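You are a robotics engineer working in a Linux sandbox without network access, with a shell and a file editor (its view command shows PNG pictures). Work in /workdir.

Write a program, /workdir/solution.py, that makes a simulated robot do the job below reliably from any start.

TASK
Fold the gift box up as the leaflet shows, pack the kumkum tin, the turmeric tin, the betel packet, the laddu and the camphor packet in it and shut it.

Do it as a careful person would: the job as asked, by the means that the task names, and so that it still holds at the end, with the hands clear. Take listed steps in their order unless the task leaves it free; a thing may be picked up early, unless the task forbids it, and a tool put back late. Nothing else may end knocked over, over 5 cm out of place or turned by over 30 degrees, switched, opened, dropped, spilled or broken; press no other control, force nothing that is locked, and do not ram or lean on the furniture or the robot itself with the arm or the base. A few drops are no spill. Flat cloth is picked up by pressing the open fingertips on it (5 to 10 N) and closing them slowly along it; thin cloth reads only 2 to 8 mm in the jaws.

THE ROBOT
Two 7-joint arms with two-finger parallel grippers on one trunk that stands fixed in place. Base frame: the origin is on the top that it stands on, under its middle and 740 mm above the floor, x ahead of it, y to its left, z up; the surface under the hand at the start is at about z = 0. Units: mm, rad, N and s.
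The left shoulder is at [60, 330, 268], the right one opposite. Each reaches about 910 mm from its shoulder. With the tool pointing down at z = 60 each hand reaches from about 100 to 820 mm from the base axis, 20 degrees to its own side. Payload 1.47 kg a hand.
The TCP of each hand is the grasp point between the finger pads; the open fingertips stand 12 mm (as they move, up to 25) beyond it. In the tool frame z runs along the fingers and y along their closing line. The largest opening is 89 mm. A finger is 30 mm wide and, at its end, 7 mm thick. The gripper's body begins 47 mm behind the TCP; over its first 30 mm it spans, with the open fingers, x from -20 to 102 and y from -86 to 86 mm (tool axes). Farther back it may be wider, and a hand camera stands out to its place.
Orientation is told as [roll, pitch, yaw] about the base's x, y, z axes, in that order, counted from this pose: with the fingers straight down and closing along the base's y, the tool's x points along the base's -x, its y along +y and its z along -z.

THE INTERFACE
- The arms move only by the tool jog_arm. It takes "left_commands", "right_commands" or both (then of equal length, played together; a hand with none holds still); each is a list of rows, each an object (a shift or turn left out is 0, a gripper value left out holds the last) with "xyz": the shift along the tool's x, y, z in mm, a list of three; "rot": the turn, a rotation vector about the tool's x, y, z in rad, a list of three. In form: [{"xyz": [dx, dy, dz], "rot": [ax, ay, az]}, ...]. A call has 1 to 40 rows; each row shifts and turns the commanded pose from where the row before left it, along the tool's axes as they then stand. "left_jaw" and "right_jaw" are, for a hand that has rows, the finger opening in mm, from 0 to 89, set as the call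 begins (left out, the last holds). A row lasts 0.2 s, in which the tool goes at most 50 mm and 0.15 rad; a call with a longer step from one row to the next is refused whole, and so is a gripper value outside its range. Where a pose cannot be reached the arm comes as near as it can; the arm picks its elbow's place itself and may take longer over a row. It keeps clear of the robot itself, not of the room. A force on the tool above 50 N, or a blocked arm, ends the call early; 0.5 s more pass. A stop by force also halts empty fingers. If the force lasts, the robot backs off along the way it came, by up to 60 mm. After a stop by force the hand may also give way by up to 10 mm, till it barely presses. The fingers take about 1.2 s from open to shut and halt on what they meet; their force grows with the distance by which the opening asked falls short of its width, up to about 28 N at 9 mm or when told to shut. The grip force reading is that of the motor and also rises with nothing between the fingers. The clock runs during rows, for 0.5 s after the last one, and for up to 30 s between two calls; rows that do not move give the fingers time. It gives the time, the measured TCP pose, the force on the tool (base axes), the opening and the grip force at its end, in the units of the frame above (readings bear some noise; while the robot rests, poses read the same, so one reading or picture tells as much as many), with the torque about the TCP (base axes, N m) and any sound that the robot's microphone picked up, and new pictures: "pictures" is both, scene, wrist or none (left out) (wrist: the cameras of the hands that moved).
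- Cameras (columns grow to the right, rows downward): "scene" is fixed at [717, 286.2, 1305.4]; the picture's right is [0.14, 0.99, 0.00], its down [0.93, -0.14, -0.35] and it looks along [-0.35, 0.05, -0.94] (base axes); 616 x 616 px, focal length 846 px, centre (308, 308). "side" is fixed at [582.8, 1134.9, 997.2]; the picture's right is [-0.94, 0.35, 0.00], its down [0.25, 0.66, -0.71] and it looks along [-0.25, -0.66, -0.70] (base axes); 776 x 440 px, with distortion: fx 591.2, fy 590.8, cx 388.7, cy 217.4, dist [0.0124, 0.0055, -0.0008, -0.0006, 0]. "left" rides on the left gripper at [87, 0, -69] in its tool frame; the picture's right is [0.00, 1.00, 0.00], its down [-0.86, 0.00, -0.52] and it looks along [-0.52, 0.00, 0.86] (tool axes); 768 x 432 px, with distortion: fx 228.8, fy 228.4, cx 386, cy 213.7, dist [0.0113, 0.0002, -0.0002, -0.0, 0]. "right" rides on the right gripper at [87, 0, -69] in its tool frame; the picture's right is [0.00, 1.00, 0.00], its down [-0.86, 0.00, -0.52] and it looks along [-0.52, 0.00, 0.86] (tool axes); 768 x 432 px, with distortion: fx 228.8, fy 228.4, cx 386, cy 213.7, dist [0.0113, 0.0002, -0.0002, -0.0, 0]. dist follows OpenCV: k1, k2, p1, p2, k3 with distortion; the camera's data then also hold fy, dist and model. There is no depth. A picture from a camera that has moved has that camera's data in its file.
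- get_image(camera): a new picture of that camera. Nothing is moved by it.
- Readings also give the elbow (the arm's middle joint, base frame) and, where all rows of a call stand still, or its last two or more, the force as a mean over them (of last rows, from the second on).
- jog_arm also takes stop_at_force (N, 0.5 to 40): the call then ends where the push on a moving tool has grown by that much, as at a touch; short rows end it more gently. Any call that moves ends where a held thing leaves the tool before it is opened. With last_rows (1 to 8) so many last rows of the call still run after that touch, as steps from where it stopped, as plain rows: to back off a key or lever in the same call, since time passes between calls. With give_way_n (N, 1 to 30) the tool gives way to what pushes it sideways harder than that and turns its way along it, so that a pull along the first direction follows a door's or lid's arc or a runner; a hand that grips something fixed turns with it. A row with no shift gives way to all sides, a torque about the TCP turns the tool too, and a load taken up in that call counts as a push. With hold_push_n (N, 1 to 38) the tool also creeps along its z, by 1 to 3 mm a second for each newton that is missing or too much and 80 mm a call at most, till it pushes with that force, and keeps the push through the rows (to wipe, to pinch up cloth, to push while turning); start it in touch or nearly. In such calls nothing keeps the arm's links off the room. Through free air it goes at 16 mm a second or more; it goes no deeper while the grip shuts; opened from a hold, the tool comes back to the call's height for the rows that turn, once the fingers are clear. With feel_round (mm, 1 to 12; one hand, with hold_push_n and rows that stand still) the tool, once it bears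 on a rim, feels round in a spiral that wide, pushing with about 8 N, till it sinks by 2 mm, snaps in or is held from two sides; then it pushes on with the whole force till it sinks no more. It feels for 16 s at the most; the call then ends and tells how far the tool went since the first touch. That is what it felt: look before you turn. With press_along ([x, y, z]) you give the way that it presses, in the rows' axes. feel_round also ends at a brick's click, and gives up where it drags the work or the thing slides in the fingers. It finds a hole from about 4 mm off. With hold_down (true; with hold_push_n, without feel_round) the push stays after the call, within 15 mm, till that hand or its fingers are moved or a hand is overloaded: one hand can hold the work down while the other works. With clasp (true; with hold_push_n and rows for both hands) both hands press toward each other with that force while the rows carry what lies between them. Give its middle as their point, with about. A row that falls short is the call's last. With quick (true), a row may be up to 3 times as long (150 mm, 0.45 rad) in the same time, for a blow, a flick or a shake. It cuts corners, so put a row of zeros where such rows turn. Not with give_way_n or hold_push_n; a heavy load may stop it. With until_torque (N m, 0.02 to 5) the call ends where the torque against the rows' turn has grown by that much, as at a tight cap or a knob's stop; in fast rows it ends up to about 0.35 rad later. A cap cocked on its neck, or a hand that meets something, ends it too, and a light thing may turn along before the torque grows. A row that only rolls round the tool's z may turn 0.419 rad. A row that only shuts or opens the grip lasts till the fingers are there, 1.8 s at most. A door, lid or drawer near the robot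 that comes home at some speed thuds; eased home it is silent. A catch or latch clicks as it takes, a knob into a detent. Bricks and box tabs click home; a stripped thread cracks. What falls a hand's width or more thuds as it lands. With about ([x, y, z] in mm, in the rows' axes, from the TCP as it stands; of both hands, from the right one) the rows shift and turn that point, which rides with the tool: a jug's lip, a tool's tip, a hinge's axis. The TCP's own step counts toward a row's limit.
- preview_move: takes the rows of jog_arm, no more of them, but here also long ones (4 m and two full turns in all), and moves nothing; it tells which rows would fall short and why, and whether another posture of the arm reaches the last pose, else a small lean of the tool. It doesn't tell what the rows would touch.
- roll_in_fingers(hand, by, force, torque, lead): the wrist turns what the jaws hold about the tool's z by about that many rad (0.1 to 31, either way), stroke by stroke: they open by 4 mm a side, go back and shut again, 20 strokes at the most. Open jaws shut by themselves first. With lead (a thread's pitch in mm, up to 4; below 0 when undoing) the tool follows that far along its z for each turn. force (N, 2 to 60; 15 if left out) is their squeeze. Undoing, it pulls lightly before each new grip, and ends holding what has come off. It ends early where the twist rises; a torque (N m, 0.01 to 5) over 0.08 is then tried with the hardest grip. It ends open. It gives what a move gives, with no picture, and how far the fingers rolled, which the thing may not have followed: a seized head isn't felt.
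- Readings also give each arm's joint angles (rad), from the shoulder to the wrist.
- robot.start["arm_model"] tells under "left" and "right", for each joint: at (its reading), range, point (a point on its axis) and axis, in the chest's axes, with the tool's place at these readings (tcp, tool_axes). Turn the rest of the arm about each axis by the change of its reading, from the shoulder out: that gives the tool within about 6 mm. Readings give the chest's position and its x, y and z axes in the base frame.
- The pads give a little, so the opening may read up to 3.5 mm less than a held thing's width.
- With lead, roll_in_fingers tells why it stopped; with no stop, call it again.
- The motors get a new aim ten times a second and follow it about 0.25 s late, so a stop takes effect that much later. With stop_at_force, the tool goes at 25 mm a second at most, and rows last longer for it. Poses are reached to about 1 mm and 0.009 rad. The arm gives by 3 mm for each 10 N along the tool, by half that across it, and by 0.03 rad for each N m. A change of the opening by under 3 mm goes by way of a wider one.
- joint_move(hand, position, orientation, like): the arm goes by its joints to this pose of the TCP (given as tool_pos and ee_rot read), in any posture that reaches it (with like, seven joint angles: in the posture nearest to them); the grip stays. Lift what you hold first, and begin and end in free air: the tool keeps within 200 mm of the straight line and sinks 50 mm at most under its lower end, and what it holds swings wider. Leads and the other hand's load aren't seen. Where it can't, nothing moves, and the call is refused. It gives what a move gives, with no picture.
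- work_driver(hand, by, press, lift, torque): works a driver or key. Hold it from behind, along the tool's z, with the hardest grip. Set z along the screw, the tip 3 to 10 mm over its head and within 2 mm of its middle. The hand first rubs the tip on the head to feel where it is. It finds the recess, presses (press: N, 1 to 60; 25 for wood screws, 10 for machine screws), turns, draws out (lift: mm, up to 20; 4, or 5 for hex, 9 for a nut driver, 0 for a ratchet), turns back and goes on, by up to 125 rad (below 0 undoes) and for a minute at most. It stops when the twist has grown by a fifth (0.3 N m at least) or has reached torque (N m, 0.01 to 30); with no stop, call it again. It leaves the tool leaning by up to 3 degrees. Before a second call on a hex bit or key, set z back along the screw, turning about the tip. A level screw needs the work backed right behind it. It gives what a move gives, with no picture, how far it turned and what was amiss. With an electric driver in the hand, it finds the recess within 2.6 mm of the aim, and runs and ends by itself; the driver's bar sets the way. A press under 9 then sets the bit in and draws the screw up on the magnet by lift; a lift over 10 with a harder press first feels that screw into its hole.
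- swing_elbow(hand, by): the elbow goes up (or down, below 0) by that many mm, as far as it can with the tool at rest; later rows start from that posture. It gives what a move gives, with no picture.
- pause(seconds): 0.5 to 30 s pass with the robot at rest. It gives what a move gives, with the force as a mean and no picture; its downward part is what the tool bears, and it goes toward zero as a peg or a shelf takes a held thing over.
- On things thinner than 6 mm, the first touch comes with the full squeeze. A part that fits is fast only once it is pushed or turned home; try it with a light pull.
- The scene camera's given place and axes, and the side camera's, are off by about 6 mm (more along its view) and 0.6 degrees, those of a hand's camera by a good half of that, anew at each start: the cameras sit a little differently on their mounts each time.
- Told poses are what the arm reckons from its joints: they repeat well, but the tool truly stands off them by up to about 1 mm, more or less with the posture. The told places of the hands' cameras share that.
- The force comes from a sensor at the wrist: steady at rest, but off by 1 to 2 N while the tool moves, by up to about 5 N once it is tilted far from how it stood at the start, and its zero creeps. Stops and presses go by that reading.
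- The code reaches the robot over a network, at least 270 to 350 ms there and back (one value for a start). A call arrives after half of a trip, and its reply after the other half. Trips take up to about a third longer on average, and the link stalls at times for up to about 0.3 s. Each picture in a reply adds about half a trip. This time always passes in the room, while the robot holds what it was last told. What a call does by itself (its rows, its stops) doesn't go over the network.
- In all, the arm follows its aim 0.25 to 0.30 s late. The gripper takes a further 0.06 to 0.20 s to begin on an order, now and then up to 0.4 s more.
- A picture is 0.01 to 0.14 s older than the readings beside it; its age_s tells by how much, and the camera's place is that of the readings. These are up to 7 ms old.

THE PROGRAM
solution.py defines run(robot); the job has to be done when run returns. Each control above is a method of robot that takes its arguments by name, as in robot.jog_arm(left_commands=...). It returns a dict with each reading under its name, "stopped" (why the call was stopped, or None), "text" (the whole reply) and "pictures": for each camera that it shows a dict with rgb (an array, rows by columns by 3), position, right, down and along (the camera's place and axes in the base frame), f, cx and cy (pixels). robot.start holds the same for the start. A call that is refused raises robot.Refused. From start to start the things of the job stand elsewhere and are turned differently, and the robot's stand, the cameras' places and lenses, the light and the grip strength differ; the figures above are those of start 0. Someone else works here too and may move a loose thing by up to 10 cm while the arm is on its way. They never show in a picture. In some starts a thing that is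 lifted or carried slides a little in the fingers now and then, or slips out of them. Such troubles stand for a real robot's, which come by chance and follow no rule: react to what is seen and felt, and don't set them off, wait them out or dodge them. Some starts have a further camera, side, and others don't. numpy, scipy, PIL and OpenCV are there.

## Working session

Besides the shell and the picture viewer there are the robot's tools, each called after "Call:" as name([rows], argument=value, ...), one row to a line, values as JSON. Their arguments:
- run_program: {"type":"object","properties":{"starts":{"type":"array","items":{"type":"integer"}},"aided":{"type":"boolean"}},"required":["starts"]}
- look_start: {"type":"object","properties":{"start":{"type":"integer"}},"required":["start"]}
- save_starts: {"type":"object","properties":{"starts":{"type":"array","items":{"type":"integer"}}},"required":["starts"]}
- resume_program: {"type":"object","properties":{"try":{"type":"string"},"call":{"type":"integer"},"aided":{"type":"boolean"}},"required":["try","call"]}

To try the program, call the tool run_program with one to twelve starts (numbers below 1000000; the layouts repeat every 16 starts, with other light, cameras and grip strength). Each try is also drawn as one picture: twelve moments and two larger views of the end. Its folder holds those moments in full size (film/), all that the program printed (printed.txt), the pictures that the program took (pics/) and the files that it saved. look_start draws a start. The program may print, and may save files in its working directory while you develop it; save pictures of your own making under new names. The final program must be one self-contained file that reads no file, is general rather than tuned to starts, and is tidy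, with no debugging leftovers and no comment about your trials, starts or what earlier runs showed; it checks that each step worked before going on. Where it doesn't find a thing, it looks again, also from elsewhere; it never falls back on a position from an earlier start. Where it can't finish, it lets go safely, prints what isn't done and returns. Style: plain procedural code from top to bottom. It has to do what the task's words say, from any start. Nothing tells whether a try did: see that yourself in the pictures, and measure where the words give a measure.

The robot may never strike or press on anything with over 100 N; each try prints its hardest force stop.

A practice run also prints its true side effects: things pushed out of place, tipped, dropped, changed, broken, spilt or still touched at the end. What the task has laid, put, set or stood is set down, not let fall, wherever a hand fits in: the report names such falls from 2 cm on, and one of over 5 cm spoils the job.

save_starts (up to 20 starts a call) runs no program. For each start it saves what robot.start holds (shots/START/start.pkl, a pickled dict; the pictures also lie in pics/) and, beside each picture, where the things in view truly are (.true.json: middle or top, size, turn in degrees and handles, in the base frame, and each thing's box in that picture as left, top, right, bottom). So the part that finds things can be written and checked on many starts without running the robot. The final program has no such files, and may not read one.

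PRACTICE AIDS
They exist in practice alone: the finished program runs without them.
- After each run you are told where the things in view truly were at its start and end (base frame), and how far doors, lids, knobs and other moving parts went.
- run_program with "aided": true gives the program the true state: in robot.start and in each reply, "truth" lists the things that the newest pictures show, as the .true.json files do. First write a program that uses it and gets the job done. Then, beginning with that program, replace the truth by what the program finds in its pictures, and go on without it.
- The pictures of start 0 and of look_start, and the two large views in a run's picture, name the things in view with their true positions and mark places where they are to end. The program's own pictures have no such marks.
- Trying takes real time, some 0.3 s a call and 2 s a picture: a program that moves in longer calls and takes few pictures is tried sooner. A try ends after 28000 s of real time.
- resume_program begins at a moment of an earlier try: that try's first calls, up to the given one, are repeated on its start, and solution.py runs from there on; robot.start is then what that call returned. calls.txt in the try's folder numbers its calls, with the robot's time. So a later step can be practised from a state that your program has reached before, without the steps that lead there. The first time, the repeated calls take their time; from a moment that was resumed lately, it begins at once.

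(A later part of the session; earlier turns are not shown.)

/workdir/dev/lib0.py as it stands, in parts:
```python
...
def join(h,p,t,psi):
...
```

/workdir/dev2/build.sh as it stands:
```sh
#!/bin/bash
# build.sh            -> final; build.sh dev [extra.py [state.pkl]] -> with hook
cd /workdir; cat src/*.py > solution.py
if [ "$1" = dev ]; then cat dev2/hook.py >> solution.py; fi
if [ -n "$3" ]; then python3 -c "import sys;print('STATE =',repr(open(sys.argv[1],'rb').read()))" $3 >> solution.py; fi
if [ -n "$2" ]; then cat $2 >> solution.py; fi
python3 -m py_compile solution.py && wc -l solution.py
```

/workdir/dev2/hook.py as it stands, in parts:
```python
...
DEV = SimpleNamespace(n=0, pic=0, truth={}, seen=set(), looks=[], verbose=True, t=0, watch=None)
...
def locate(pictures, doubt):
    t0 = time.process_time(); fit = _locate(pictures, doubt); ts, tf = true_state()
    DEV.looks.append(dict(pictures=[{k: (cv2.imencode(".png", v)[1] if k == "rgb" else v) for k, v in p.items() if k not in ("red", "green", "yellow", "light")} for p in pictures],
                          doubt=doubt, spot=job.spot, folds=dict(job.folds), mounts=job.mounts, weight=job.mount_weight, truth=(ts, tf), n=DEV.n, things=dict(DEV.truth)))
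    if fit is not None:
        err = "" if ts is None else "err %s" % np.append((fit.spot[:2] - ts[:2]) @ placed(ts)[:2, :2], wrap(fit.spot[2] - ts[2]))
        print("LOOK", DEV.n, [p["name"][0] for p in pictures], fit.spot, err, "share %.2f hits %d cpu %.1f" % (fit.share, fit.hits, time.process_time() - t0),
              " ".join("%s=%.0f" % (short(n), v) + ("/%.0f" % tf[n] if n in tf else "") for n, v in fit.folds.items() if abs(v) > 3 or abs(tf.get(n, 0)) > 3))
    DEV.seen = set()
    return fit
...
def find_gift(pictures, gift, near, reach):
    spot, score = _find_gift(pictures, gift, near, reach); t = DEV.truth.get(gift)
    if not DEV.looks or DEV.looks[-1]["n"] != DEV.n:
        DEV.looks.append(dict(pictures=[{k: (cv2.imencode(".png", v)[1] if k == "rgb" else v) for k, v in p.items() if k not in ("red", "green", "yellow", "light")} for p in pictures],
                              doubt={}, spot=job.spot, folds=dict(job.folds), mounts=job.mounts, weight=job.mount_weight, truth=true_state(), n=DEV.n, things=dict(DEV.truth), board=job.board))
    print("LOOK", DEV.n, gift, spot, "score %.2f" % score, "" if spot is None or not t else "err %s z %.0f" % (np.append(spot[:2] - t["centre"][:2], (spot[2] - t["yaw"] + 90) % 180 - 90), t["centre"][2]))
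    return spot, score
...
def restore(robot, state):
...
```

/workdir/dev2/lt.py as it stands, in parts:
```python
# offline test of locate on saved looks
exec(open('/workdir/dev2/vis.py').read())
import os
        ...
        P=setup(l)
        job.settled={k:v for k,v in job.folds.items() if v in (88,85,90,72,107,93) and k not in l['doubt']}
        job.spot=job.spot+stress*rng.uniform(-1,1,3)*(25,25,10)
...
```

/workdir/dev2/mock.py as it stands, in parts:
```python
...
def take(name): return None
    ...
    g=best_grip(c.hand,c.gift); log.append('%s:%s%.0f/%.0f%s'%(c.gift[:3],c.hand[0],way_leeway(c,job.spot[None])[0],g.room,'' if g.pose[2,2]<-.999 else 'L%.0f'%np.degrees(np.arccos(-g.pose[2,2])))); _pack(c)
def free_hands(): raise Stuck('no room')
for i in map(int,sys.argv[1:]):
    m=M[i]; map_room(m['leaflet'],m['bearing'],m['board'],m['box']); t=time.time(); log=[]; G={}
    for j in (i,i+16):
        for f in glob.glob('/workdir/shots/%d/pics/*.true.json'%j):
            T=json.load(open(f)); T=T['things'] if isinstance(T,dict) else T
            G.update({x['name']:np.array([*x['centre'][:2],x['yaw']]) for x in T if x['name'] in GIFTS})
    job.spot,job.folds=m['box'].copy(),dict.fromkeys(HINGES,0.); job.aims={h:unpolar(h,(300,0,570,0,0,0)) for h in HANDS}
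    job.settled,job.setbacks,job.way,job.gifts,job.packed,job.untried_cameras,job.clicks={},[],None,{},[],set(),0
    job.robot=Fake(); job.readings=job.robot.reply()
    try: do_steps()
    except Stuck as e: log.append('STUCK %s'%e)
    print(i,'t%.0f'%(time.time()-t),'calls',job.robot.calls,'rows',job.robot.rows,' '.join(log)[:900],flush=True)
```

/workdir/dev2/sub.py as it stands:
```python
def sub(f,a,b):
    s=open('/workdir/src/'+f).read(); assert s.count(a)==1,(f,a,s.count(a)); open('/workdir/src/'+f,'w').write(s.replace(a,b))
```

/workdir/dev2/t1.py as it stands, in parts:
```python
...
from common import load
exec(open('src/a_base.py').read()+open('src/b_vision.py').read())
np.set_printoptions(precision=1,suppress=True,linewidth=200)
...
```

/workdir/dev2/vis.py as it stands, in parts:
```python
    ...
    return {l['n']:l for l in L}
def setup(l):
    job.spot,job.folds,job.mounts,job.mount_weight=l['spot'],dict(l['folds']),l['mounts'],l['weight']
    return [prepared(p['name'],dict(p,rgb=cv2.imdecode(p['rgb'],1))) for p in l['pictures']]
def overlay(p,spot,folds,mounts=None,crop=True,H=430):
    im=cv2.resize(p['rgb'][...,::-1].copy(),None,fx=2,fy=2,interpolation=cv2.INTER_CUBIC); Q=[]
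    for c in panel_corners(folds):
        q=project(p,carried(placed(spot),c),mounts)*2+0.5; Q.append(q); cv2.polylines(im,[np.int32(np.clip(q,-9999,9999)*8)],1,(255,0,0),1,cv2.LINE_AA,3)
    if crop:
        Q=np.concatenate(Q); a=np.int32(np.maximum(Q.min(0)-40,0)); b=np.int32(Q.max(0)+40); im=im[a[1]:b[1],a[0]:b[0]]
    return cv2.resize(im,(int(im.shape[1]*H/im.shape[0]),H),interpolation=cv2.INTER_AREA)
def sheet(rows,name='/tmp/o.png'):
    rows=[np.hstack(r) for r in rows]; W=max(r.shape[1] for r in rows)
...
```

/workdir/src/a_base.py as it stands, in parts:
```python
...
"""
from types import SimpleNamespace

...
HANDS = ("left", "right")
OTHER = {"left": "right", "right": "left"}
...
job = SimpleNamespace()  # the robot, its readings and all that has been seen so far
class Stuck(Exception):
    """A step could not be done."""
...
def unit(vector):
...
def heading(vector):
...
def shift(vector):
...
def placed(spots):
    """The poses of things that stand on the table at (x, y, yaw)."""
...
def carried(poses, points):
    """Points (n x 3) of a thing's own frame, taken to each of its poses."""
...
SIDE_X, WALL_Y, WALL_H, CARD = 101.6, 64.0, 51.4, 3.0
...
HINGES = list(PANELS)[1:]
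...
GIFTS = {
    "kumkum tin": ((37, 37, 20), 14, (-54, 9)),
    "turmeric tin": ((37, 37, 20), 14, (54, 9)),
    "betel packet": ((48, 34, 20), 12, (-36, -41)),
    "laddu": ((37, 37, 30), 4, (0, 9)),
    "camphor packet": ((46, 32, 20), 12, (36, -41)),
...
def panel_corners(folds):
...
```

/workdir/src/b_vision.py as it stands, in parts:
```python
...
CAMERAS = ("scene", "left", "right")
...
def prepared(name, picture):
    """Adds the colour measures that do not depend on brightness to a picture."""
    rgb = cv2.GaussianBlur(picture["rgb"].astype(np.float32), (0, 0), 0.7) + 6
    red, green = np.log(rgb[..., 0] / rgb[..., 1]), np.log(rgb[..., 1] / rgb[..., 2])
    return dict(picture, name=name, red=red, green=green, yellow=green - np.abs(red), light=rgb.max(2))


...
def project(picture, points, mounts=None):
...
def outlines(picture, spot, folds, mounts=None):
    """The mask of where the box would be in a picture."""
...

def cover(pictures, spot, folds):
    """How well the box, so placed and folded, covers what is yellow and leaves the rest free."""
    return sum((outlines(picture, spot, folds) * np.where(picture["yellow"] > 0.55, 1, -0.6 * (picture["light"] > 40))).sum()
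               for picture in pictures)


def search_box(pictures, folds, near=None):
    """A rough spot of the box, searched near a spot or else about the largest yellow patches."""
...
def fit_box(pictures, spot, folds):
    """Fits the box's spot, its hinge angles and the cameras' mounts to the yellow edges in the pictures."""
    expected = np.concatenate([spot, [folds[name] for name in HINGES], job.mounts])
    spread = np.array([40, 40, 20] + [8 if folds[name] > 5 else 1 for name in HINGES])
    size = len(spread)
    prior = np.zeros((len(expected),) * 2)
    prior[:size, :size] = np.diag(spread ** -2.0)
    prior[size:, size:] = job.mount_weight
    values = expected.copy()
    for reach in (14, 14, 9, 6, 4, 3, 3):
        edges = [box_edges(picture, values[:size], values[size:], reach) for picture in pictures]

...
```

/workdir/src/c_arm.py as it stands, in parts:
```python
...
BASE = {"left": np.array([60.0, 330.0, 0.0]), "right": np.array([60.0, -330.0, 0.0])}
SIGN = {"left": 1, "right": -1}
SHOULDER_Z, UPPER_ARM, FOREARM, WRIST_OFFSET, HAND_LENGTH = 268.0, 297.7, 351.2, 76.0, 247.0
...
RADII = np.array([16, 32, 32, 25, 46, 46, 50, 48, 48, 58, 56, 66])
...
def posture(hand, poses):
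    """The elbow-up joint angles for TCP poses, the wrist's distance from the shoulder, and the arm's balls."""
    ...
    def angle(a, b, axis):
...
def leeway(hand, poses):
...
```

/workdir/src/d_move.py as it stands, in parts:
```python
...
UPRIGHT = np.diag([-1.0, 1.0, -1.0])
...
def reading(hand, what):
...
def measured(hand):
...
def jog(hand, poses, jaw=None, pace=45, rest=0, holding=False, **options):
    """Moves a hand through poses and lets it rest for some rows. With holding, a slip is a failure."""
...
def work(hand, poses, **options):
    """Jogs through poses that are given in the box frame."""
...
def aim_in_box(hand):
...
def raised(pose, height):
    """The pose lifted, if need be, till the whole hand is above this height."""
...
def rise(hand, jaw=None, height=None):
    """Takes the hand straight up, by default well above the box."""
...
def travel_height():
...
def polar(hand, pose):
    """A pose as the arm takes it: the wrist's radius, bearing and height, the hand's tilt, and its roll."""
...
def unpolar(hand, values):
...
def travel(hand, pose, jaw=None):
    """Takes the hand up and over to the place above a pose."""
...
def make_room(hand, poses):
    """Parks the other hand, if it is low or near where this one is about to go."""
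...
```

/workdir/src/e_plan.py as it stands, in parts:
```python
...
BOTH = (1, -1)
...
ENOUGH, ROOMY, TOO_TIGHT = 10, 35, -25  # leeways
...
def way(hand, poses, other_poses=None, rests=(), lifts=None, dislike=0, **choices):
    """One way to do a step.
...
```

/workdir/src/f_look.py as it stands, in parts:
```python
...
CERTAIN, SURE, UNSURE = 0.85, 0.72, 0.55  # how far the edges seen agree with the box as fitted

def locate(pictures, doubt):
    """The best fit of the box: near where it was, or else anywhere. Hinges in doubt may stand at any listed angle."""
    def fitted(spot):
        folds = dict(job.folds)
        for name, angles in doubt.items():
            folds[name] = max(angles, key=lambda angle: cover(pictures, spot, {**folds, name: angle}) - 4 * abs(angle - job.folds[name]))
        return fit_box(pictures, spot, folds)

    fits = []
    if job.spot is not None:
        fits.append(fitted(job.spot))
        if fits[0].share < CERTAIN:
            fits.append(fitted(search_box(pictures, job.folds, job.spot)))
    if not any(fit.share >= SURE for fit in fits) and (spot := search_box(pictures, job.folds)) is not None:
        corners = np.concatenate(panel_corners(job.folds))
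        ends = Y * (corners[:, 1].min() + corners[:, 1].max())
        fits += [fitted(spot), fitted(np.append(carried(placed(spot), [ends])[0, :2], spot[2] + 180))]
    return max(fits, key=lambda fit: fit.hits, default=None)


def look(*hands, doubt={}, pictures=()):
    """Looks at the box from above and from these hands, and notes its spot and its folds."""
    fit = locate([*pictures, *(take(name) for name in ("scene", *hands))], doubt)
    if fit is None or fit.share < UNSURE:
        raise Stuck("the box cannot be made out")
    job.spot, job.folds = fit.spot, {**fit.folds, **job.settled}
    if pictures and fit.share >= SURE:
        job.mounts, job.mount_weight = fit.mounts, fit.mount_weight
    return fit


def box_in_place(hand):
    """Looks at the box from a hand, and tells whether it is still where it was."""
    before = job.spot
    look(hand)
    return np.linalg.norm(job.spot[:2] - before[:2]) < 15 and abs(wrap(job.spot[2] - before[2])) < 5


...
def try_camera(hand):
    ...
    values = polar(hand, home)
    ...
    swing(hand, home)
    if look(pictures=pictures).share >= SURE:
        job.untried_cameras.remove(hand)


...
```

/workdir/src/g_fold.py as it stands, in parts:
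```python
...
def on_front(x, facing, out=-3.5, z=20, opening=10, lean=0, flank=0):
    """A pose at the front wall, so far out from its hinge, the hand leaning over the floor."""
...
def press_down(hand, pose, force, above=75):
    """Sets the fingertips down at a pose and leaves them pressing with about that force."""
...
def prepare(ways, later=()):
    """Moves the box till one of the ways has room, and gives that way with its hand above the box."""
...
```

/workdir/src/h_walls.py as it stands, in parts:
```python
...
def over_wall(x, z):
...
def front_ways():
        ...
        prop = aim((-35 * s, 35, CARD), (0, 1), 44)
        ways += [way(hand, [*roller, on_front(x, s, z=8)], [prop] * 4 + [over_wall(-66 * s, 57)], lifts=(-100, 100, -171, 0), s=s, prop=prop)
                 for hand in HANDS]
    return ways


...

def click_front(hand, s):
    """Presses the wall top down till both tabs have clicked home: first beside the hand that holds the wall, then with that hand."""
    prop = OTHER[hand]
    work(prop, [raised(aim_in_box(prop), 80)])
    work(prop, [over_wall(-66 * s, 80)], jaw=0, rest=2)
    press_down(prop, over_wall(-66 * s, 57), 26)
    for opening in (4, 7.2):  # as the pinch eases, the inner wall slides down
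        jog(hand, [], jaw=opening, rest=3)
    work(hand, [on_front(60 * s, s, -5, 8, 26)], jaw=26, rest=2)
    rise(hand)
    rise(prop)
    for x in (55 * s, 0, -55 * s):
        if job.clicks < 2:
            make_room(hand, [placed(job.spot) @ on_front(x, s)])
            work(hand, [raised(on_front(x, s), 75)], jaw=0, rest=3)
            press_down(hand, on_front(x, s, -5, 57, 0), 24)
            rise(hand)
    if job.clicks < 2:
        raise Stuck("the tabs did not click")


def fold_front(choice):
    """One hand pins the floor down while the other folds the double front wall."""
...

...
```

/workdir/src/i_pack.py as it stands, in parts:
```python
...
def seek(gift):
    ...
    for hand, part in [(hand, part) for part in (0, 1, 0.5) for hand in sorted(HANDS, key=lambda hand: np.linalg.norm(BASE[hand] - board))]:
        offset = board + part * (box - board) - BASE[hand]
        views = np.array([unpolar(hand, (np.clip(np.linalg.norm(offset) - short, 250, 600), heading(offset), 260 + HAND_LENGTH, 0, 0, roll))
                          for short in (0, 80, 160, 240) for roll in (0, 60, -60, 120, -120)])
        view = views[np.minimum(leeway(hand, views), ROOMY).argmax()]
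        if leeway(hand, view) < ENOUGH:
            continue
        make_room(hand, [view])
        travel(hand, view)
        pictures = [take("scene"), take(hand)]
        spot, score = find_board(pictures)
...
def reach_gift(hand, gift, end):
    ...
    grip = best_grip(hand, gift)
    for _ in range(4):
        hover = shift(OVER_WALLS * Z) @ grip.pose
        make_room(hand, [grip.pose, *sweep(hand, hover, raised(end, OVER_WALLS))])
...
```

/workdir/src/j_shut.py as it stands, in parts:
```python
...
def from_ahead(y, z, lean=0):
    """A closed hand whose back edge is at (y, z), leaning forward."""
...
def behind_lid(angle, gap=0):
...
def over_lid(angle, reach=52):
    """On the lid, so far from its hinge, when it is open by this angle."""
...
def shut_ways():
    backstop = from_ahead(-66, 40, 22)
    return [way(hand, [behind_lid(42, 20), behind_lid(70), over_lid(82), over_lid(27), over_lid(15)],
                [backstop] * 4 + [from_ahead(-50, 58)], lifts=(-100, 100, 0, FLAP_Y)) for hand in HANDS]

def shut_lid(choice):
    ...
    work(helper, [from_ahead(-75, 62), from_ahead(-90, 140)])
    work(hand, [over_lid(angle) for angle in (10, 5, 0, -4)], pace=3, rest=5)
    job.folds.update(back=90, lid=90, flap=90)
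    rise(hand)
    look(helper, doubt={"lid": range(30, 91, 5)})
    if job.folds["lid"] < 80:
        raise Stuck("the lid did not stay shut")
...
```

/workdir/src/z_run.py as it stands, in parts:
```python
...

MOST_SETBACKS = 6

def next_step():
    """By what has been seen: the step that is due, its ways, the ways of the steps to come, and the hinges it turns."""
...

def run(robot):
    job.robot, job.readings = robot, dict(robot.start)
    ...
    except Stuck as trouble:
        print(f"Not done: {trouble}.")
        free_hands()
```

View /tmp/o.png

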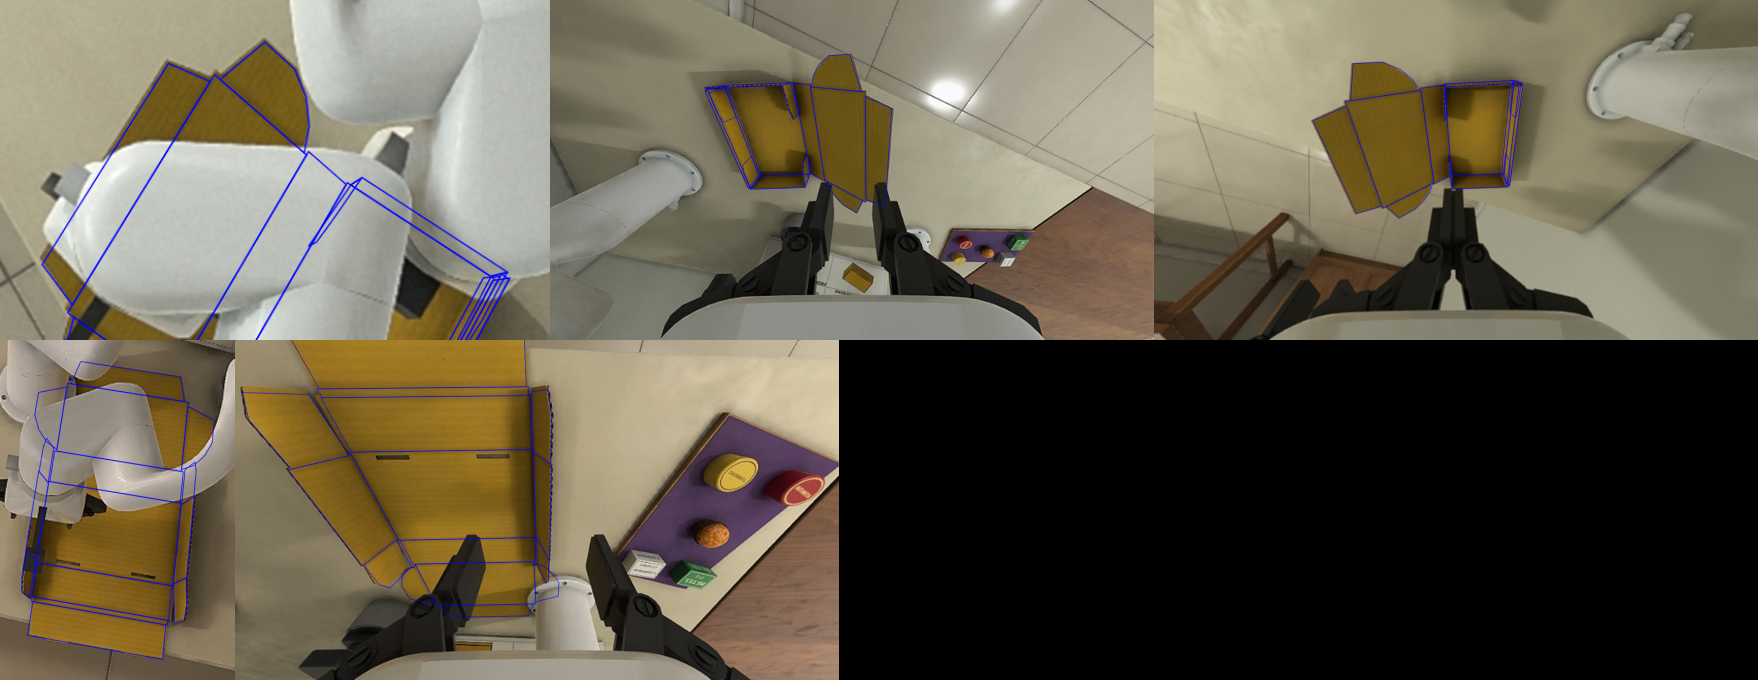

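```bash
cd /workdir; cat > /tmp/ed2.py <<'E'
exec(open('/workdir/dev2/sub.py').read())
sub('b_vision.py','''def cover(pictures, spot, folds):
    """How well the box, so placed and folded, covers what is yellow and leaves the rest free."""
    return sum((outlines(picture, spot, folds) * np.where(picture["yellow"] > 0.55, 1, -0.6 * (picture["light"] > 40))).sum()
               for picture in pictures)
''','''def evidence(picture):
    """How much each pixel speaks for or against card; the dark ones and those behind an arm tell nothing."""
    against = np.float32(picture["light"] > 40)
    for balls in picture["arms"]:
        depths = (balls - picture["position"]) @ picture["along"]
        pixels = np.int32(np.clip(project(picture, balls), -9999, 9999)).tolist()
        for k in np.flatnonzero(np.minimum(depths[:-1], depths[1:]) > 100):
            cv2.line(against, pixels[k], pixels[k + 1], 0, int(2.2 * RADII[k] * picture["f"] / depths[k]) + 1)
    return np.where(picture["yellow"] > 0.55, 1, -0.6 * against)
''')
sub('b_vision.py','''    return dict(picture, name=name, red=red, green=green, yellow=green - np.abs(red), light=rgb.max(2))''',
'''    return dict(picture, name=name, red=red, green=green, yellow=green - np.abs(red), light=rgb.max(2),
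                arms=[posture(hand, measured(hand))[2] for hand in HANDS])''')
sub('b_vision.py','"""Adds the colour measures that do not depend on brightness to a picture."""','"""Adds the colour measures that do not depend on brightness to a picture, and where the arms are."""')
sub('b_vision.py','''[8 if folds[name] > 5 else 1 for name in HINGES]''','''[4 if name in job.settled else 8 if folds[name] > 5 else 1 for name in HINGES]''')
s=open('/workdir/src/f_look.py').read()
a=s.index('def locate('); b=s.index('def look(')
s=s[:a]+'''def locate(pictures, doubt):
    """The best fit of the box: where it was, else near there, else anywhere. Hinges in doubt may stand at any listed angle."""
    doubt = {name: angles for name, angles in doubt.items() if name not in job.settled}
    weights = [evidence(picture) for picture in pictures]

    def cover(spot, folds):
        return sum((outlines(picture, spot, folds) * weight).sum() for picture, weight in zip(pictures, weights))

    def fitted(spot, folds):
        folds = dict(folds)
        for name, angles in doubt.items():
            folds[name] = max(angles, key=lambda angle: cover(spot, {**folds, name: angle}) - 4 * abs(angle - job.folds[name]))
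        return fit_box(pictures, spot, folds)

    def best():
        return max(fits, key=lambda fit: fit.hits * fit.share, default=None)

    guesses = [job.folds] + [{**job.folds, **{name: angles[int(part * len(angles))] for name, angles in doubt.items()}}
                             for part in (0.75, 0.24, 0.5) if doubt]
    fits = [] if job.spot is None else [fitted(job.spot, job.folds)]
    for folds in guesses:
        if fits and best().share < CERTAIN:
            fits.append(fitted(search_box(pictures, folds, job.spot), folds))
    if fits and best().share < CERTAIN:
        fits.append(fitted(best().spot, best().folds))
    for folds in guesses:
        if not (fits and best().share >= SURE) and (spot := search_box(pictures, folds)) is not None:
            corners = np.concatenate(panel_corners(folds))
            ends = Y * (corners[:, 1].min() + corners[:, 1].max())
            fits += [fitted(spot, folds), fitted(np.append(carried(placed(spot), [ends])[0, :2], spot[2] + 180), folds)]
    return best()


'''+s[b:]
open('/workdir/src/f_look.py','w').write(s)
s=open('/workdir/dev2/vis.py').read()
a=s.index('def setup('); b=s.index('def overlay(')
s=s[:a]+'''def setup(l):
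    job.spot,job.folds,job.mounts,job.mount_weight=l['spot'],dict(l['folds']),l['mounts'],l['weight']
    job.settled=l.get('settled',{}); job.readings={}
    for h in HANDS:
        pose=unpolar(h,(300,90*SIGN[h],600,0,0,0))
        for p in l['pictures']:
            if p['name']==h:
                R=np.stack([p['right'],p['down'],p['along']],1)@np.linalg.inv(np.array([[0,1,0],[-.856,0,-.517],[-.517,0,.856]]).T); pose=np.eye(4); pose[:3,:3]=R; pose[:3,3]=p['position']-R@[87,0,-69]
        job.readings.update({h+'_tool_pos':pose[:3,3],h+'_ee_rot':Rotation.from_matrix(pose[:3,:3]@UPRIGHT).as_euler('xyz')})
    return [{**prepared(p['name'],dict(p,rgb=cv2.imdecode(p['rgb'],1))),**({'arms':p['arms']} if 'arms' in p else {})} for p in l['pictures']]
'''+s[b:]
open('/workdir/dev2/vis.py','w').write(s)
s=open('/workdir/dev2/hook.py').read()
s=s.replace("doubt=doubt, spot=job.spot,","doubt=doubt, settled=dict(job.settled), spot=job.spot,").replace("doubt={}, spot=job.spot,","doubt={}, settled=dict(job.settled), spot=job.spot,")
open('/workdir/dev2/hook.py','w').write(s)
s=open('/workdir/dev2/lt.py').read()
s=s.replace("job.settled={k:v for k,v in job.folds.items() if v in (88,85,90,72,107,93) and k not in l['doubt']}","job.settled=l.get('settled',{k:v for k,v in job.folds.items() if v in (88,85,90,72,107,93) and (k not in l['doubt'] or k[0]=='side' and tf.get(k,90)>78 and 0<sum(job.folds['side',s]==88 for s in BOTH)<2)})")
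open('/workdir/dev2/lt.py','w').write(s)
E
python3 /tmp/ed2.py
(python3 dev2/lt.py 0 095_start1 095_start14 095_start9 095_start7 095_start3 095_start5 > /tmp/a.txt 2>&1 &  python3 dev2/lt.py 1 095_start1 095_start14 095_start9 095_start7 095_start5 > /tmp/b.txt 2>&1; wait); cat /tmp/a.txt /tmp/b.txt
```

```text
095_start7 408 [-0.8  0.  -0.3] share 0.93 t 1.3 {'ba': (39, 57)}
1 83 cpu 70
095_start7 107 [-0.2  1.6  0.2] share 0.88 t 1.4 {'s+': (66, 0)}
095_start7 408 [-0.8  0.  -0.2] share 0.93 t 0.9 {'ba': (39, 57)}
095_start7 468 [-0.3 -2.7 -0.3] share 0.89 t 0.5 {'w-': (45, 93)}
095_start5 218 [ 1.2 -0.1  0.5] share 0.94 t 0.3 {'e+-': (30, 83)}
095_start5 403 [-0.3 -2.7 -0. ] share 0.97 t 0.5 {'fl': (40, 59), 'w+': (45, 91)}
5 68 cpu 70
```

```bash
cd /workdir; for k in 3 5 7; do grep -v "^LOOK\|^END" runs/095_start$k/printed.txt | tail -7 | sed 's/  */ /g' | cut -c1-120; grep "^LOOK" runs/095_start$k/printed.txt | tail -1 | sed 's/.*share//' | cut -c1-250; done; python3 dev2/log.py 095_start7 | tail -14;  python3 dev2/log.py 095_start5 408 430 | cut -c1-150
```

```text
 708 1293s l do_steps/shut_lid tip [-0.3 32.2 73.9] F [1.2 0.8 2.6] w 0.0 g 22.1 
 709 1295s r do_steps/shut_lid tip [ 0.5 -107.1 80.8] F [1. 1.8 1.4] w 0.0 g 22.9 
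 710 1299s r do_steps/shut_lid tip [ 0.3 -65.4 56.8] F [-0.4 -0.9 1.1] w 0.0 g 22.3 
 711 1301s l do_steps/shut_lid tip [ 0.2 30.2 67.8] F [0.4 2.8 4.9] w 0.0 g 22.2 
 712 1302s r do_steps/shut_lid tip [ -0.4 -104.9 139.9] F [0.6 1.3 1.5] w 0.0 g 22.7 
 713 1306s l do_steps/shut_lid tip [-0.1 27.3 56.8] F [0.9 0.4 2.4] w 0.0 g 21.8 
 714 1307s l shut_lid/rise tip [ 0.3 30.2 116.9] F [ 1.2 -0.3 -0.5] w 0.0 g 20.4 
 0.93 hits 190 cpu 0.5 fr=85/90 to=72/74 in=107/105 ba=81/87 li=92/88 fl=90/90 s+=89/89 w+=93/91 e++=85/89 e+-=88/90 s-=90/90 w-=93/92 e-+=85/89 e--=90/90
 610 1136s l do_steps/shut_lid tip [ 0.4 33.1 73.3] F [1. 0.2 2.4] w 0.0 g 22.4 
 611 1137s r do_steps/shut_lid tip [ -0.3 -106.7 80. ] F [-0.3 1. -0.5] w 0.0 g 20.7 
 612 1142s r do_steps/shut_lid tip [ -0. -65.1 57.1] F [-0.9 -1.4 -0.6] w 0.0 g 22.6 
 613 1144s l do_steps/shut_lid tip [ 0.8 30.6 67.5] F [0.6 2.7 4.7] w 0.0 g 21.7 
 614 1145s r do_steps/shut_lid tip [ -0.3 -104.7 140. ] F [-0.1 0.8 -0.5] w 0.0 g 21.1 
 615 1149s l do_steps/shut_lid tip [ 0.5 26.7 56.3] F [ 1.5 -0.2 2.9] w 0.0 g 21.8 
 616 1150s l shut_lid/rise tip [ -0.4 30.5 115.8] F [ 0.2 -0.3 -0.1] w 0.0 g 21.0 
 0.87 hits 260 cpu 0.4 fr=88/90 to=72/72 in=107/107 ba=90/90 li=89/89 fl=90/91 s+=89/89 w+=93/90 e++=87/90 e+-=90/90 s-=95/89 w-=93/93 e-+=88/90 e--=88/90
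 628 1152s l do_steps/shut_lid tip [ 0.1 32.1 73.9] F [ 0.3 -0.1 2.1] w 0.0 g 21.3 
 629 1153s r do_steps/shut_lid tip [ -0.1 -107.1 80. ] F [ 1. 0.2 -1.1] w 0.0 g 22.5 
 630 1157s r do_steps/shut_lid tip [ -0.1 -65.1 56.5] F [ 1.1 -2. -0.9] w 0.0 g 21.9 
 631 1159s l do_steps/shut_lid tip [ 0.1 30.4 67.5] F [-1. 3.2 5.1] w 0.0 g 22.0 
 632 1161s r do_steps/shut_lid tip [ 0. -105.7 139.6] F [ 0.7 0.2 -0.9] w 0.0 g 23.0 
 633 1164s l do_steps/shut_lid tip [ 0.3 27.8 56. ] F [0.6 0.1 2.6] w 0.0 g 21.7 
 634 1165s l shut_lid/rise tip [ -0.1 31. 115.9] F [ 0.2 -0.2 -0.9] w 0.0 g 22.4 
 0.94 hits 204 cpu 0.4 fr=88/90 to=72/83 in=107/96 ba=88/89 li=88/91 fl=90/89 s+=91/89 w+=93/89 e++=85/90 e+-=90/90 s-=92/89 w-=93/93 e-+=86/90 e--=89/90
Trying again, as the right hand stopped short: out of reach
PLAN lift 0 room 23 cpu 8 right, front, 0, -1, 21, [263, 58, -171], [338, -181, -306]
WAY 423 fold_lid room 23 {hand: right, dislike: 0, s: 1, sideways: npfloat641, npfloat640}
WAY 476 pack_gift room 35 {hand: right, dislike: 0, gift: kumkum tin, facing: -1}
WAY 499 pack_gift room 64 {hand: right, dislike: 0, gift: turmeric tin, facing: -1}
Trying again, as the turmeric tin is no longer there
WAY 518 pack_gift room 82 {hand: right, dislike: 0, gift: turmeric tin, facing: 1}
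WAY 540 pack_gift room 77 {hand: right, dislike: 0, gift: betel packet, facing: 1}
WAY 560 pack_gift room 84 {hand: right, dislike: 0, gift: laddu, facing: 1}
WAY 585 pack_gift room 54 {hand: right, dislike: 0, gift: camphor packet, facing: 1}
PLAN lift 0 room 42 cpu 1 right, front, 0, 1, 8, [341 , -184, -306], [311 , -184, -351]
WAY 618 shut_lid room 43 {hand: left, dislike: 0}
END gifts [-55 26 13] [54 28 13] [-37 -29 13] [0 27 18] [37 -30 13]
END 636 1165s
LOOK 408 kumkum tin [301.6 -566.3 -16.] score 1.45 err [-2.4 0.7 -79.] z 19
LOOK 408 turmeric tin [319.4 -483.6 7.] score 1.94 err [0.4 2.4 -60.] z 19
LOOK 408 betel packet [153.4 -522.3 74.] score 1.27 err [0.4 2.7 -1.] z 19
LOOK 408 laddu [239.1 -504.6 18.] score 1.66 err [1.1 0.4 -53.] z 24
LOOK 408 camphor packet [174.4 -440. 80.] score 1.54 err [0.4 -0. 1.] z 19
STATE 408 774s
LOOK 412 [s, r] [239.5 -25.7 200.3] err [1.2 -4. 0.3] share 0.96 hits 289 cpu 0.4 fr=92/90 to=72/73 in=107/106 ba=36/40 li=4/1 fl=55/59 s+=92/89 w+=94
WAY 412 pack_gift room 70 {hand: right, dislike: 0, gift: kumkum tin, facing: -1}
 415 791s r pack_gift/reach_gift tip [129 528 85] F [-0 0 -0] w 52 g 0.1
LOOK 417 kumkum tin [299.3 -565. 11.] score 1.13 err [-4.7 2. -52.] z 19
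 418 794s r pack_gift/reach_gift tip [130 526 53] F [0 0 -0] w 48 g 0.0
 419 797s r reach_gift/lower tip [130 526 15] F [0 0 -0] w 48 g 0.0
 420 799s r pack_gift/take_gently tip [130 526 13] F [-0 -0 0] w 36 g 5.7
 421 801s r pack_gift/take_gently tip [130 526 13] F [-0 -0 0] w 36 g 12.6
 422 808s r pack_gift/carry tip [-53 27 209] F [-0 -0 -0] w 36 g 13.0
LOOK 424 [s, r] [239.7 -25.9 200.2] err [1.1 -3.7 0.2] share 0.96 hits 281 cpu 0.3 fr=92/90 to=72/73 in=107/106 ba=36/40 li=4/1 fl=55/59 s+=92 w+=94/9
 425 812s r pack_gift/set_down tip [-53 26 61] F [-0 0 -0] w 36 g 12.9
 426 815s r set_down/lower tip [-53 27 15] F [-0 -0 -0] w 36 g 13.0
 427 818s r pack_gift/set_down tip [-53 27 7] F [-0 -0 -0] w 36 g 12 stopped in row 12 (right hand): the force on the tool change
 428 820s r pack_gift/set_down tip [-53 27 8] F [0 -0 -0] w 44 g 0.1
 429 822s r pack_gift/set_down tip [-53 26 38] F [0 -0 -0] w 44 g 0.1
STATE 430 823s
```

```bash
cd /workdir; cat > /tmp/ed3.py <<'E'
exec(open('/workdir/dev2/sub.py').read())
sub('f_look.py','''    if fits and best().share < CERTAIN:
        fits.append(fitted(best().spot, best().folds))
''','''    if fits and doubt:
        fits.append(fitted(best().spot, best().folds))
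''')
sub('f_look.py','''def box_in_place(hand):''','''def overlook(hand, point):
    """Takes a hand to a high place from which it sees a point, and tells whether there is one."""
    offset = point - BASE[hand]
    views = np.array([unpolar(hand, (np.clip(np.linalg.norm(offset) - short, 250, 600), heading(offset), 260 + HAND_LENGTH, 0, 0, roll))
                      for short in (0, 80, 160, 240) for roll in (0, 60, -60, 120, -120)])
    view = views[np.minimum(leeway(hand, views), ROOMY).argmax()]
    if leeway(hand, view) < ENOUGH:
        return False
    make_room(hand, [view])
    travel(hand, view)
    return True


def take_stock(doubt):
    """Looks at the box with all cameras, and from other places too as long as it is not clear."""
    fits = []
    for hand in (None, *HANDS):
        if hand is None or overlook(hand, placed(job.spot)[:3, 3]):
            fits.append(locate([take(name) for name in CAMERAS], doubt))
            if fits[-1].share >= SURE:
                break
    note_box(max(fits, key=lambda fit: fit.share))


def box_in_place(hand):''')
sub('f_look.py','''def look(*hands, doubt={}, pictures=()):
    """Looks at the box from above and from these hands, and notes its spot and its folds."""
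    fit = locate([*pictures, *(take(name) for name in ("scene", *hands))], doubt)
    if fit is None or fit.share < UNSURE:
        raise Stuck("the box cannot be made out")
    job.spot, job.folds = fit.spot, {**fit.folds, **job.settled}
    if pictures and fit.share >= SURE:
        job.mounts, job.mount_weight = fit.mounts, fit.mount_weight
    return fit
''','''def note_box(fit):
    if fit.share < UNSURE:
        raise Stuck("the box cannot be made out")
    job.spot, job.folds = fit.spot, {**fit.folds, **job.settled}


def look(*hands, doubt={}):
    """Looks at the box from above and from these hands, and notes its spot and its folds."""
    note_box(locate([take(name) for name in ("scene", *hands)], doubt))
''')
sub('f_look.py','''    if look(pictures=pictures).share >= SURE:
        job.untried_cameras.remove(hand)
''','''    fit = locate([*pictures, take("scene")], {})
    note_box(fit)
    if fit.share >= SURE:
        job.mounts, job.mount_weight = fit.mounts, fit.mount_weight
        job.untried_cameras.remove(hand)
''')
sub('i_pack.py','''        offset = board + part * (box - board) - BASE[hand]
        views = np.array([unpolar(hand, (np.clip(np.linalg.norm(offset) - short, 250, 600), heading(offset), 260 + HAND_LENGTH, 0, 0, roll))
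                          for short in (0, 80, 160, 240) for roll in (0, 60, -60, 120, -120)])
        view = views[np.minimum(leeway(hand, views), ROOMY).argmax()]
        if leeway(hand, view) < ENOUGH:
            continue
        make_room(hand, [view])
        travel(hand, view)
''','''        if not overlook(hand, board + part * (box - board)):
            continue
''')
# --- tabs
s=open('/workdir/src/h_walls.py').read()
a=s.index('def click_front('); b=s.index('def fold_front(')
s=s[:a]+'''def click_front(hand, s):
    """One hand presses the wall top down while the other eases its pinch, so that the tabs slide into their slots."""
    prop = OTHER[hand]
    work(prop, [raised(aim_in_box(prop), 80)])
    work(prop, [over_wall(-66 * s, 80)], jaw=0, rest=2)
    press_down(prop, over_wall(-66 * s, 57), 35)
    for _ in range(4):
        for opening in (4, 7.2):
            jog(hand, [], jaw=opening, rest=3)
        work(hand, [on_front(60 * s, s, -5, 8, 26)], jaw=26, rest=2)
        if job.clicks >= 2:
            break
        work(hand, [on_front(60 * s, s, -4.5, 8, 12)], jaw=0, rest=20)
    work(hand, [on_front(60 * s, s, z=75), on_front(100 * s, s, z=110)])
    rise(prop)
    if job.clicks < 2:
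        raise Stuck("the tabs did not click")


'''+s[b:]
s=s.replace('''        work(hand, [on_front(60 * s, s, -5, 8, 26)], jaw=26, rest=2)
        if job.clicks >= 2:
            break
        work(hand, [on_front(60 * s, s, -4.5, 8, 12)], jaw=0, rest=20)
''','''        work(hand, [on_front(60 * s, s, -5, 8, 26)], jaw=26, rest=2)
        if job.clicks >= 2 or pinches == 0:
            break
        work(hand, [on_front(60 * s, s, -4.5, 8, 12)], jaw=0, rest=20)
''').replace('''    for _ in range(4):
        for opening in (4, 7.2):''','''    for pinches in (3, 2, 1, 0):
        for opening in (4, 7.2):''')
s=s.replace('''[way(hand, [*roller, on_front(x, s, z=8)], [prop] * 4 + [over_wall(-66 * s, 57)], lifts=(-100, 100, -171, 0), s=s, prop=prop)
                 for hand in HANDS]''','''[way(hand, [*roller, on_front(x, s, z=8), on_front(x, s, z=75)], [prop] * 4 + [over_wall(-66 * s, 57)] * 2,
                     lifts=(-100, 100, -171, 0), s=s, prop=prop) for hand in HANDS]''')
open('/workdir/src/h_walls.py','w').write(s)
# --- shutting
sub('j_shut.py','''pace=3, rest=5)
    job.folds.update(back=90, lid=90, flap=90)
    rise(hand)
    look(helper, doubt={"lid": range(30, 91, 5)})
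    if job.folds["lid"] < 80:''','''pace=3, stop_at_force=12)
    job.folds.update(back=90, lid=90, flap=90)
    rise(hand)
    make_room(helper, [placed(job.spot) @ from_ahead(-15, 80)])
    work(helper, [from_ahead(-15, 80)])
    work(helper, [from_ahead(-15, WALL_H + 1)], pace=4, rest=10, stop_at_force=12)
    rise(helper, height=180)
    look(helper, doubt={"lid": range(30, 91, 5)})
    if job.folds["back"] + job.folds["lid"] < 165:''')
sub('j_shut.py','''[behind_lid(42, 20), behind_lid(70), over_lid(82), over_lid(27), over_lid(15)],
                [backstop] * 4 + [from_ahead(-50, 58)]''','''[behind_lid(42, 20), behind_lid(70), over_lid(82), over_lid(27), over_lid(15), over_lid(-4)],
                [backstop] * 4 + [from_ahead(-50, 58), from_ahead(-90, 140)]''')
s=open('/workdir/src/z_run.py').read()
a=s.index('def free_hands('); b=s.index('def run(')
s=s[:a]+'''def free_hands():
    """Opens what the hands hold and lifts them: straight up, or else away from each other, or else into an easy posture."""
    for hand in sorted(HANDS, key=lambda hand: -measured(hand)[2, 3]):
        pose, width = measured(hand), reading(hand, "grip_width")
        radius, bearing, *_, roll = polar(hand, pose)
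        away = shift(100 * unit((pose - measured(OTHER[hand]))[:3, 3] * (1, 1, 0))) @ pose
        easy = unpolar(hand, (np.clip(radius, 280, 550), bearing, HAND_LENGTH, 0, 0, np.clip(roll, -150, 150)))
        job.aims[hand] = pose
        for end in (pose, away, easy):
            with suppress(Stuck):
                jog(hand, [], jaw=width + 25 if width > 0.5 else 0, rest=2)
                jog(hand, [raised(end, travel_height())])
                break


def do_steps():
    """Does one step after another. After a failure it frees the hands, looks how things stand and goes on from there."""
    doubt, upset = {}, False
    while "lid" not in job.settled:
        try:
            if upset:
                take_stock(doubt)
            job.way, upset = None, False
            action, ways, later, doubt = next_step()
            action(prepare(ways, later))
        except Stuck as trouble:
            free_hands()
            job.setbacks.append(job.way and job.way.name)
            if len(job.setbacks) > MOST_SETBACKS:
                raise
            print(f"Trying again, as {trouble}.")
            upset = True


'''+s[b:]
s=s.replace('''        print(f"Not done: {trouble}.")
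        free_hands()''','''        undone = ["fold the box"] * (("wing", 1) not in job.settled) + [f"pack the {gift}" for gift in GIFTS if gift not in job.packed]
        print(f"Gave up, as {trouble}. Not done: {', '.join(undone + ['shut the lid'])}.")
''').replace("MOST_SETBACKS = 6","MOST_SETBACKS = 12")
open('/workdir/src/z_run.py','w').write(s)
sub('a_base.py','from types import','from contextlib import suppress\nfrom types import')
E
python3 /tmp/ed3.py; sed -i 's/(.WAY.,.Try.,.Not.,/("WAY","Try","Not","Gave",/' dev2/log.py; grep -n "startswith((" dev2/log.py
ls runs/095_start3/state_* runs/095_start14/state_* | tr '\n' ' '
cat > dev2/y1.py <<'E'
def main(robot):
    restore(robot, STATE)
    global click_front
    _c = click_front
    def click_front(*a):
        DEV.watch = (["other"], ["front", "top", "inner"]); _c(*a); DEV.watch = None
    def stop(*a): raise KeyboardInterrupt
    global seek
    seek = stop
    try: do_steps()
    except Stuck as trouble: print("Not done", trouble)
    except KeyboardInterrupt: pass
E
(timeout 500 python3 dev2/mock.py 0 2 4 7 8 11 12 13 > /tmp/m1.txt 2>&1 &) ; python3 dev2/log.py 095_start3 | sed -n 10,16p; grep STATE runs/095_start3/printed.txt | tr '\n' ' '
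```

```text
13:        if l.startswith(("WAY","Try","Not","Gave",'END','Trace','PLAN')) or 'REFUSED' in l or 'Error' in l: print(re.sub(r'array|\.\d*|[()]','',l)[:130])
runs/095_start14/state_102.pkl runs/095_start14/state_170.pkl runs/095_start14/state_199.pkl runs/095_start14/state_218.pkl runs/095_start14/state_230.pkl runs/095_start14/state_242.pkl runs/095_start14/state_254.pkl runs/095_start14/state_280.pkl runs/095_start14/state_304.pkl runs/095_start14/state_375.pkl runs/095_start14/state_413.pkl runs/095_start14/state_426.pkl runs/095_start14/state_69.pkl runs/095_start14/state_8.pkl runs/095_start14/state_83.pkl runs/095_start3/state_0.pkl runs/095_start3/state_139.pkl runs/095_start3/state_159.pkl runs/095_start3/state_171.pkl runs/095_start3/state_183.pkl runs/095_start3/state_195.pkl runs/095_start3/state_207.pkl runs/095_start3/state_230.pkl runs/095_start3/state_317.pkl runs/095_start3/state_395.pkl runs/095_start3/state_465.pkl runs/095_start3/state_506.pkl runs/095_start3/state_519.pkl runs/095_start3/state_55.pkl runs/095_start3/state_572.pkl runs/095_start3/state_592.pkl runs/095_start3/state_613.pkl runs/095_start3/state_634.pkl runs/095_start3/state_661.pkl runs/095_start3/state_682.pkl runs/095_start3/state_74.pkl PLAN lift 0 room 44 cpu 3 right, side, -1, -1, 7, [448, -731, 11], [523, -701, -18]
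WAY 221 tip_forward room 44 {hand: right, dislike: 0, s: -1}
PLAN lift 0 room -60 cpu 2 right, side, 1, -1, 21, [522, -703, -19], [267, -583, -132]
PLAN lift 260 room 37 cpu 5 right, side, -1, -1, 53, [522, -703, -19], [372, -43, 78]
WAY 246 fold_front room 31 {hand: right, dislike: 0, s: -1}
Trying again, as the tabs did not click
WAY 329 fold_front room 34 {hand: left, dislike: 0, s: 1}
STATE 0 0s STATE 55 102s STATE 74 135s STATE 139 256s STATE 159 290s STATE 171 313s STATE 183 338s STATE 195 361s STATE 207 385s STATE 230 426s STATE 317 590s STATE 395 721s STATE 465 832s STATE 506 909s STATE 519 932s STATE 572 1048s STATE 592 1085s STATE 613 1122s STATE 634 1160s STATE 661 1207s STATE 682 1246s 
```

```bash
cd /workdir; dev2/build.sh dev dev2/y1.py runs/095_start3/state_230.pkl
```

```text
1960 solution.py
```

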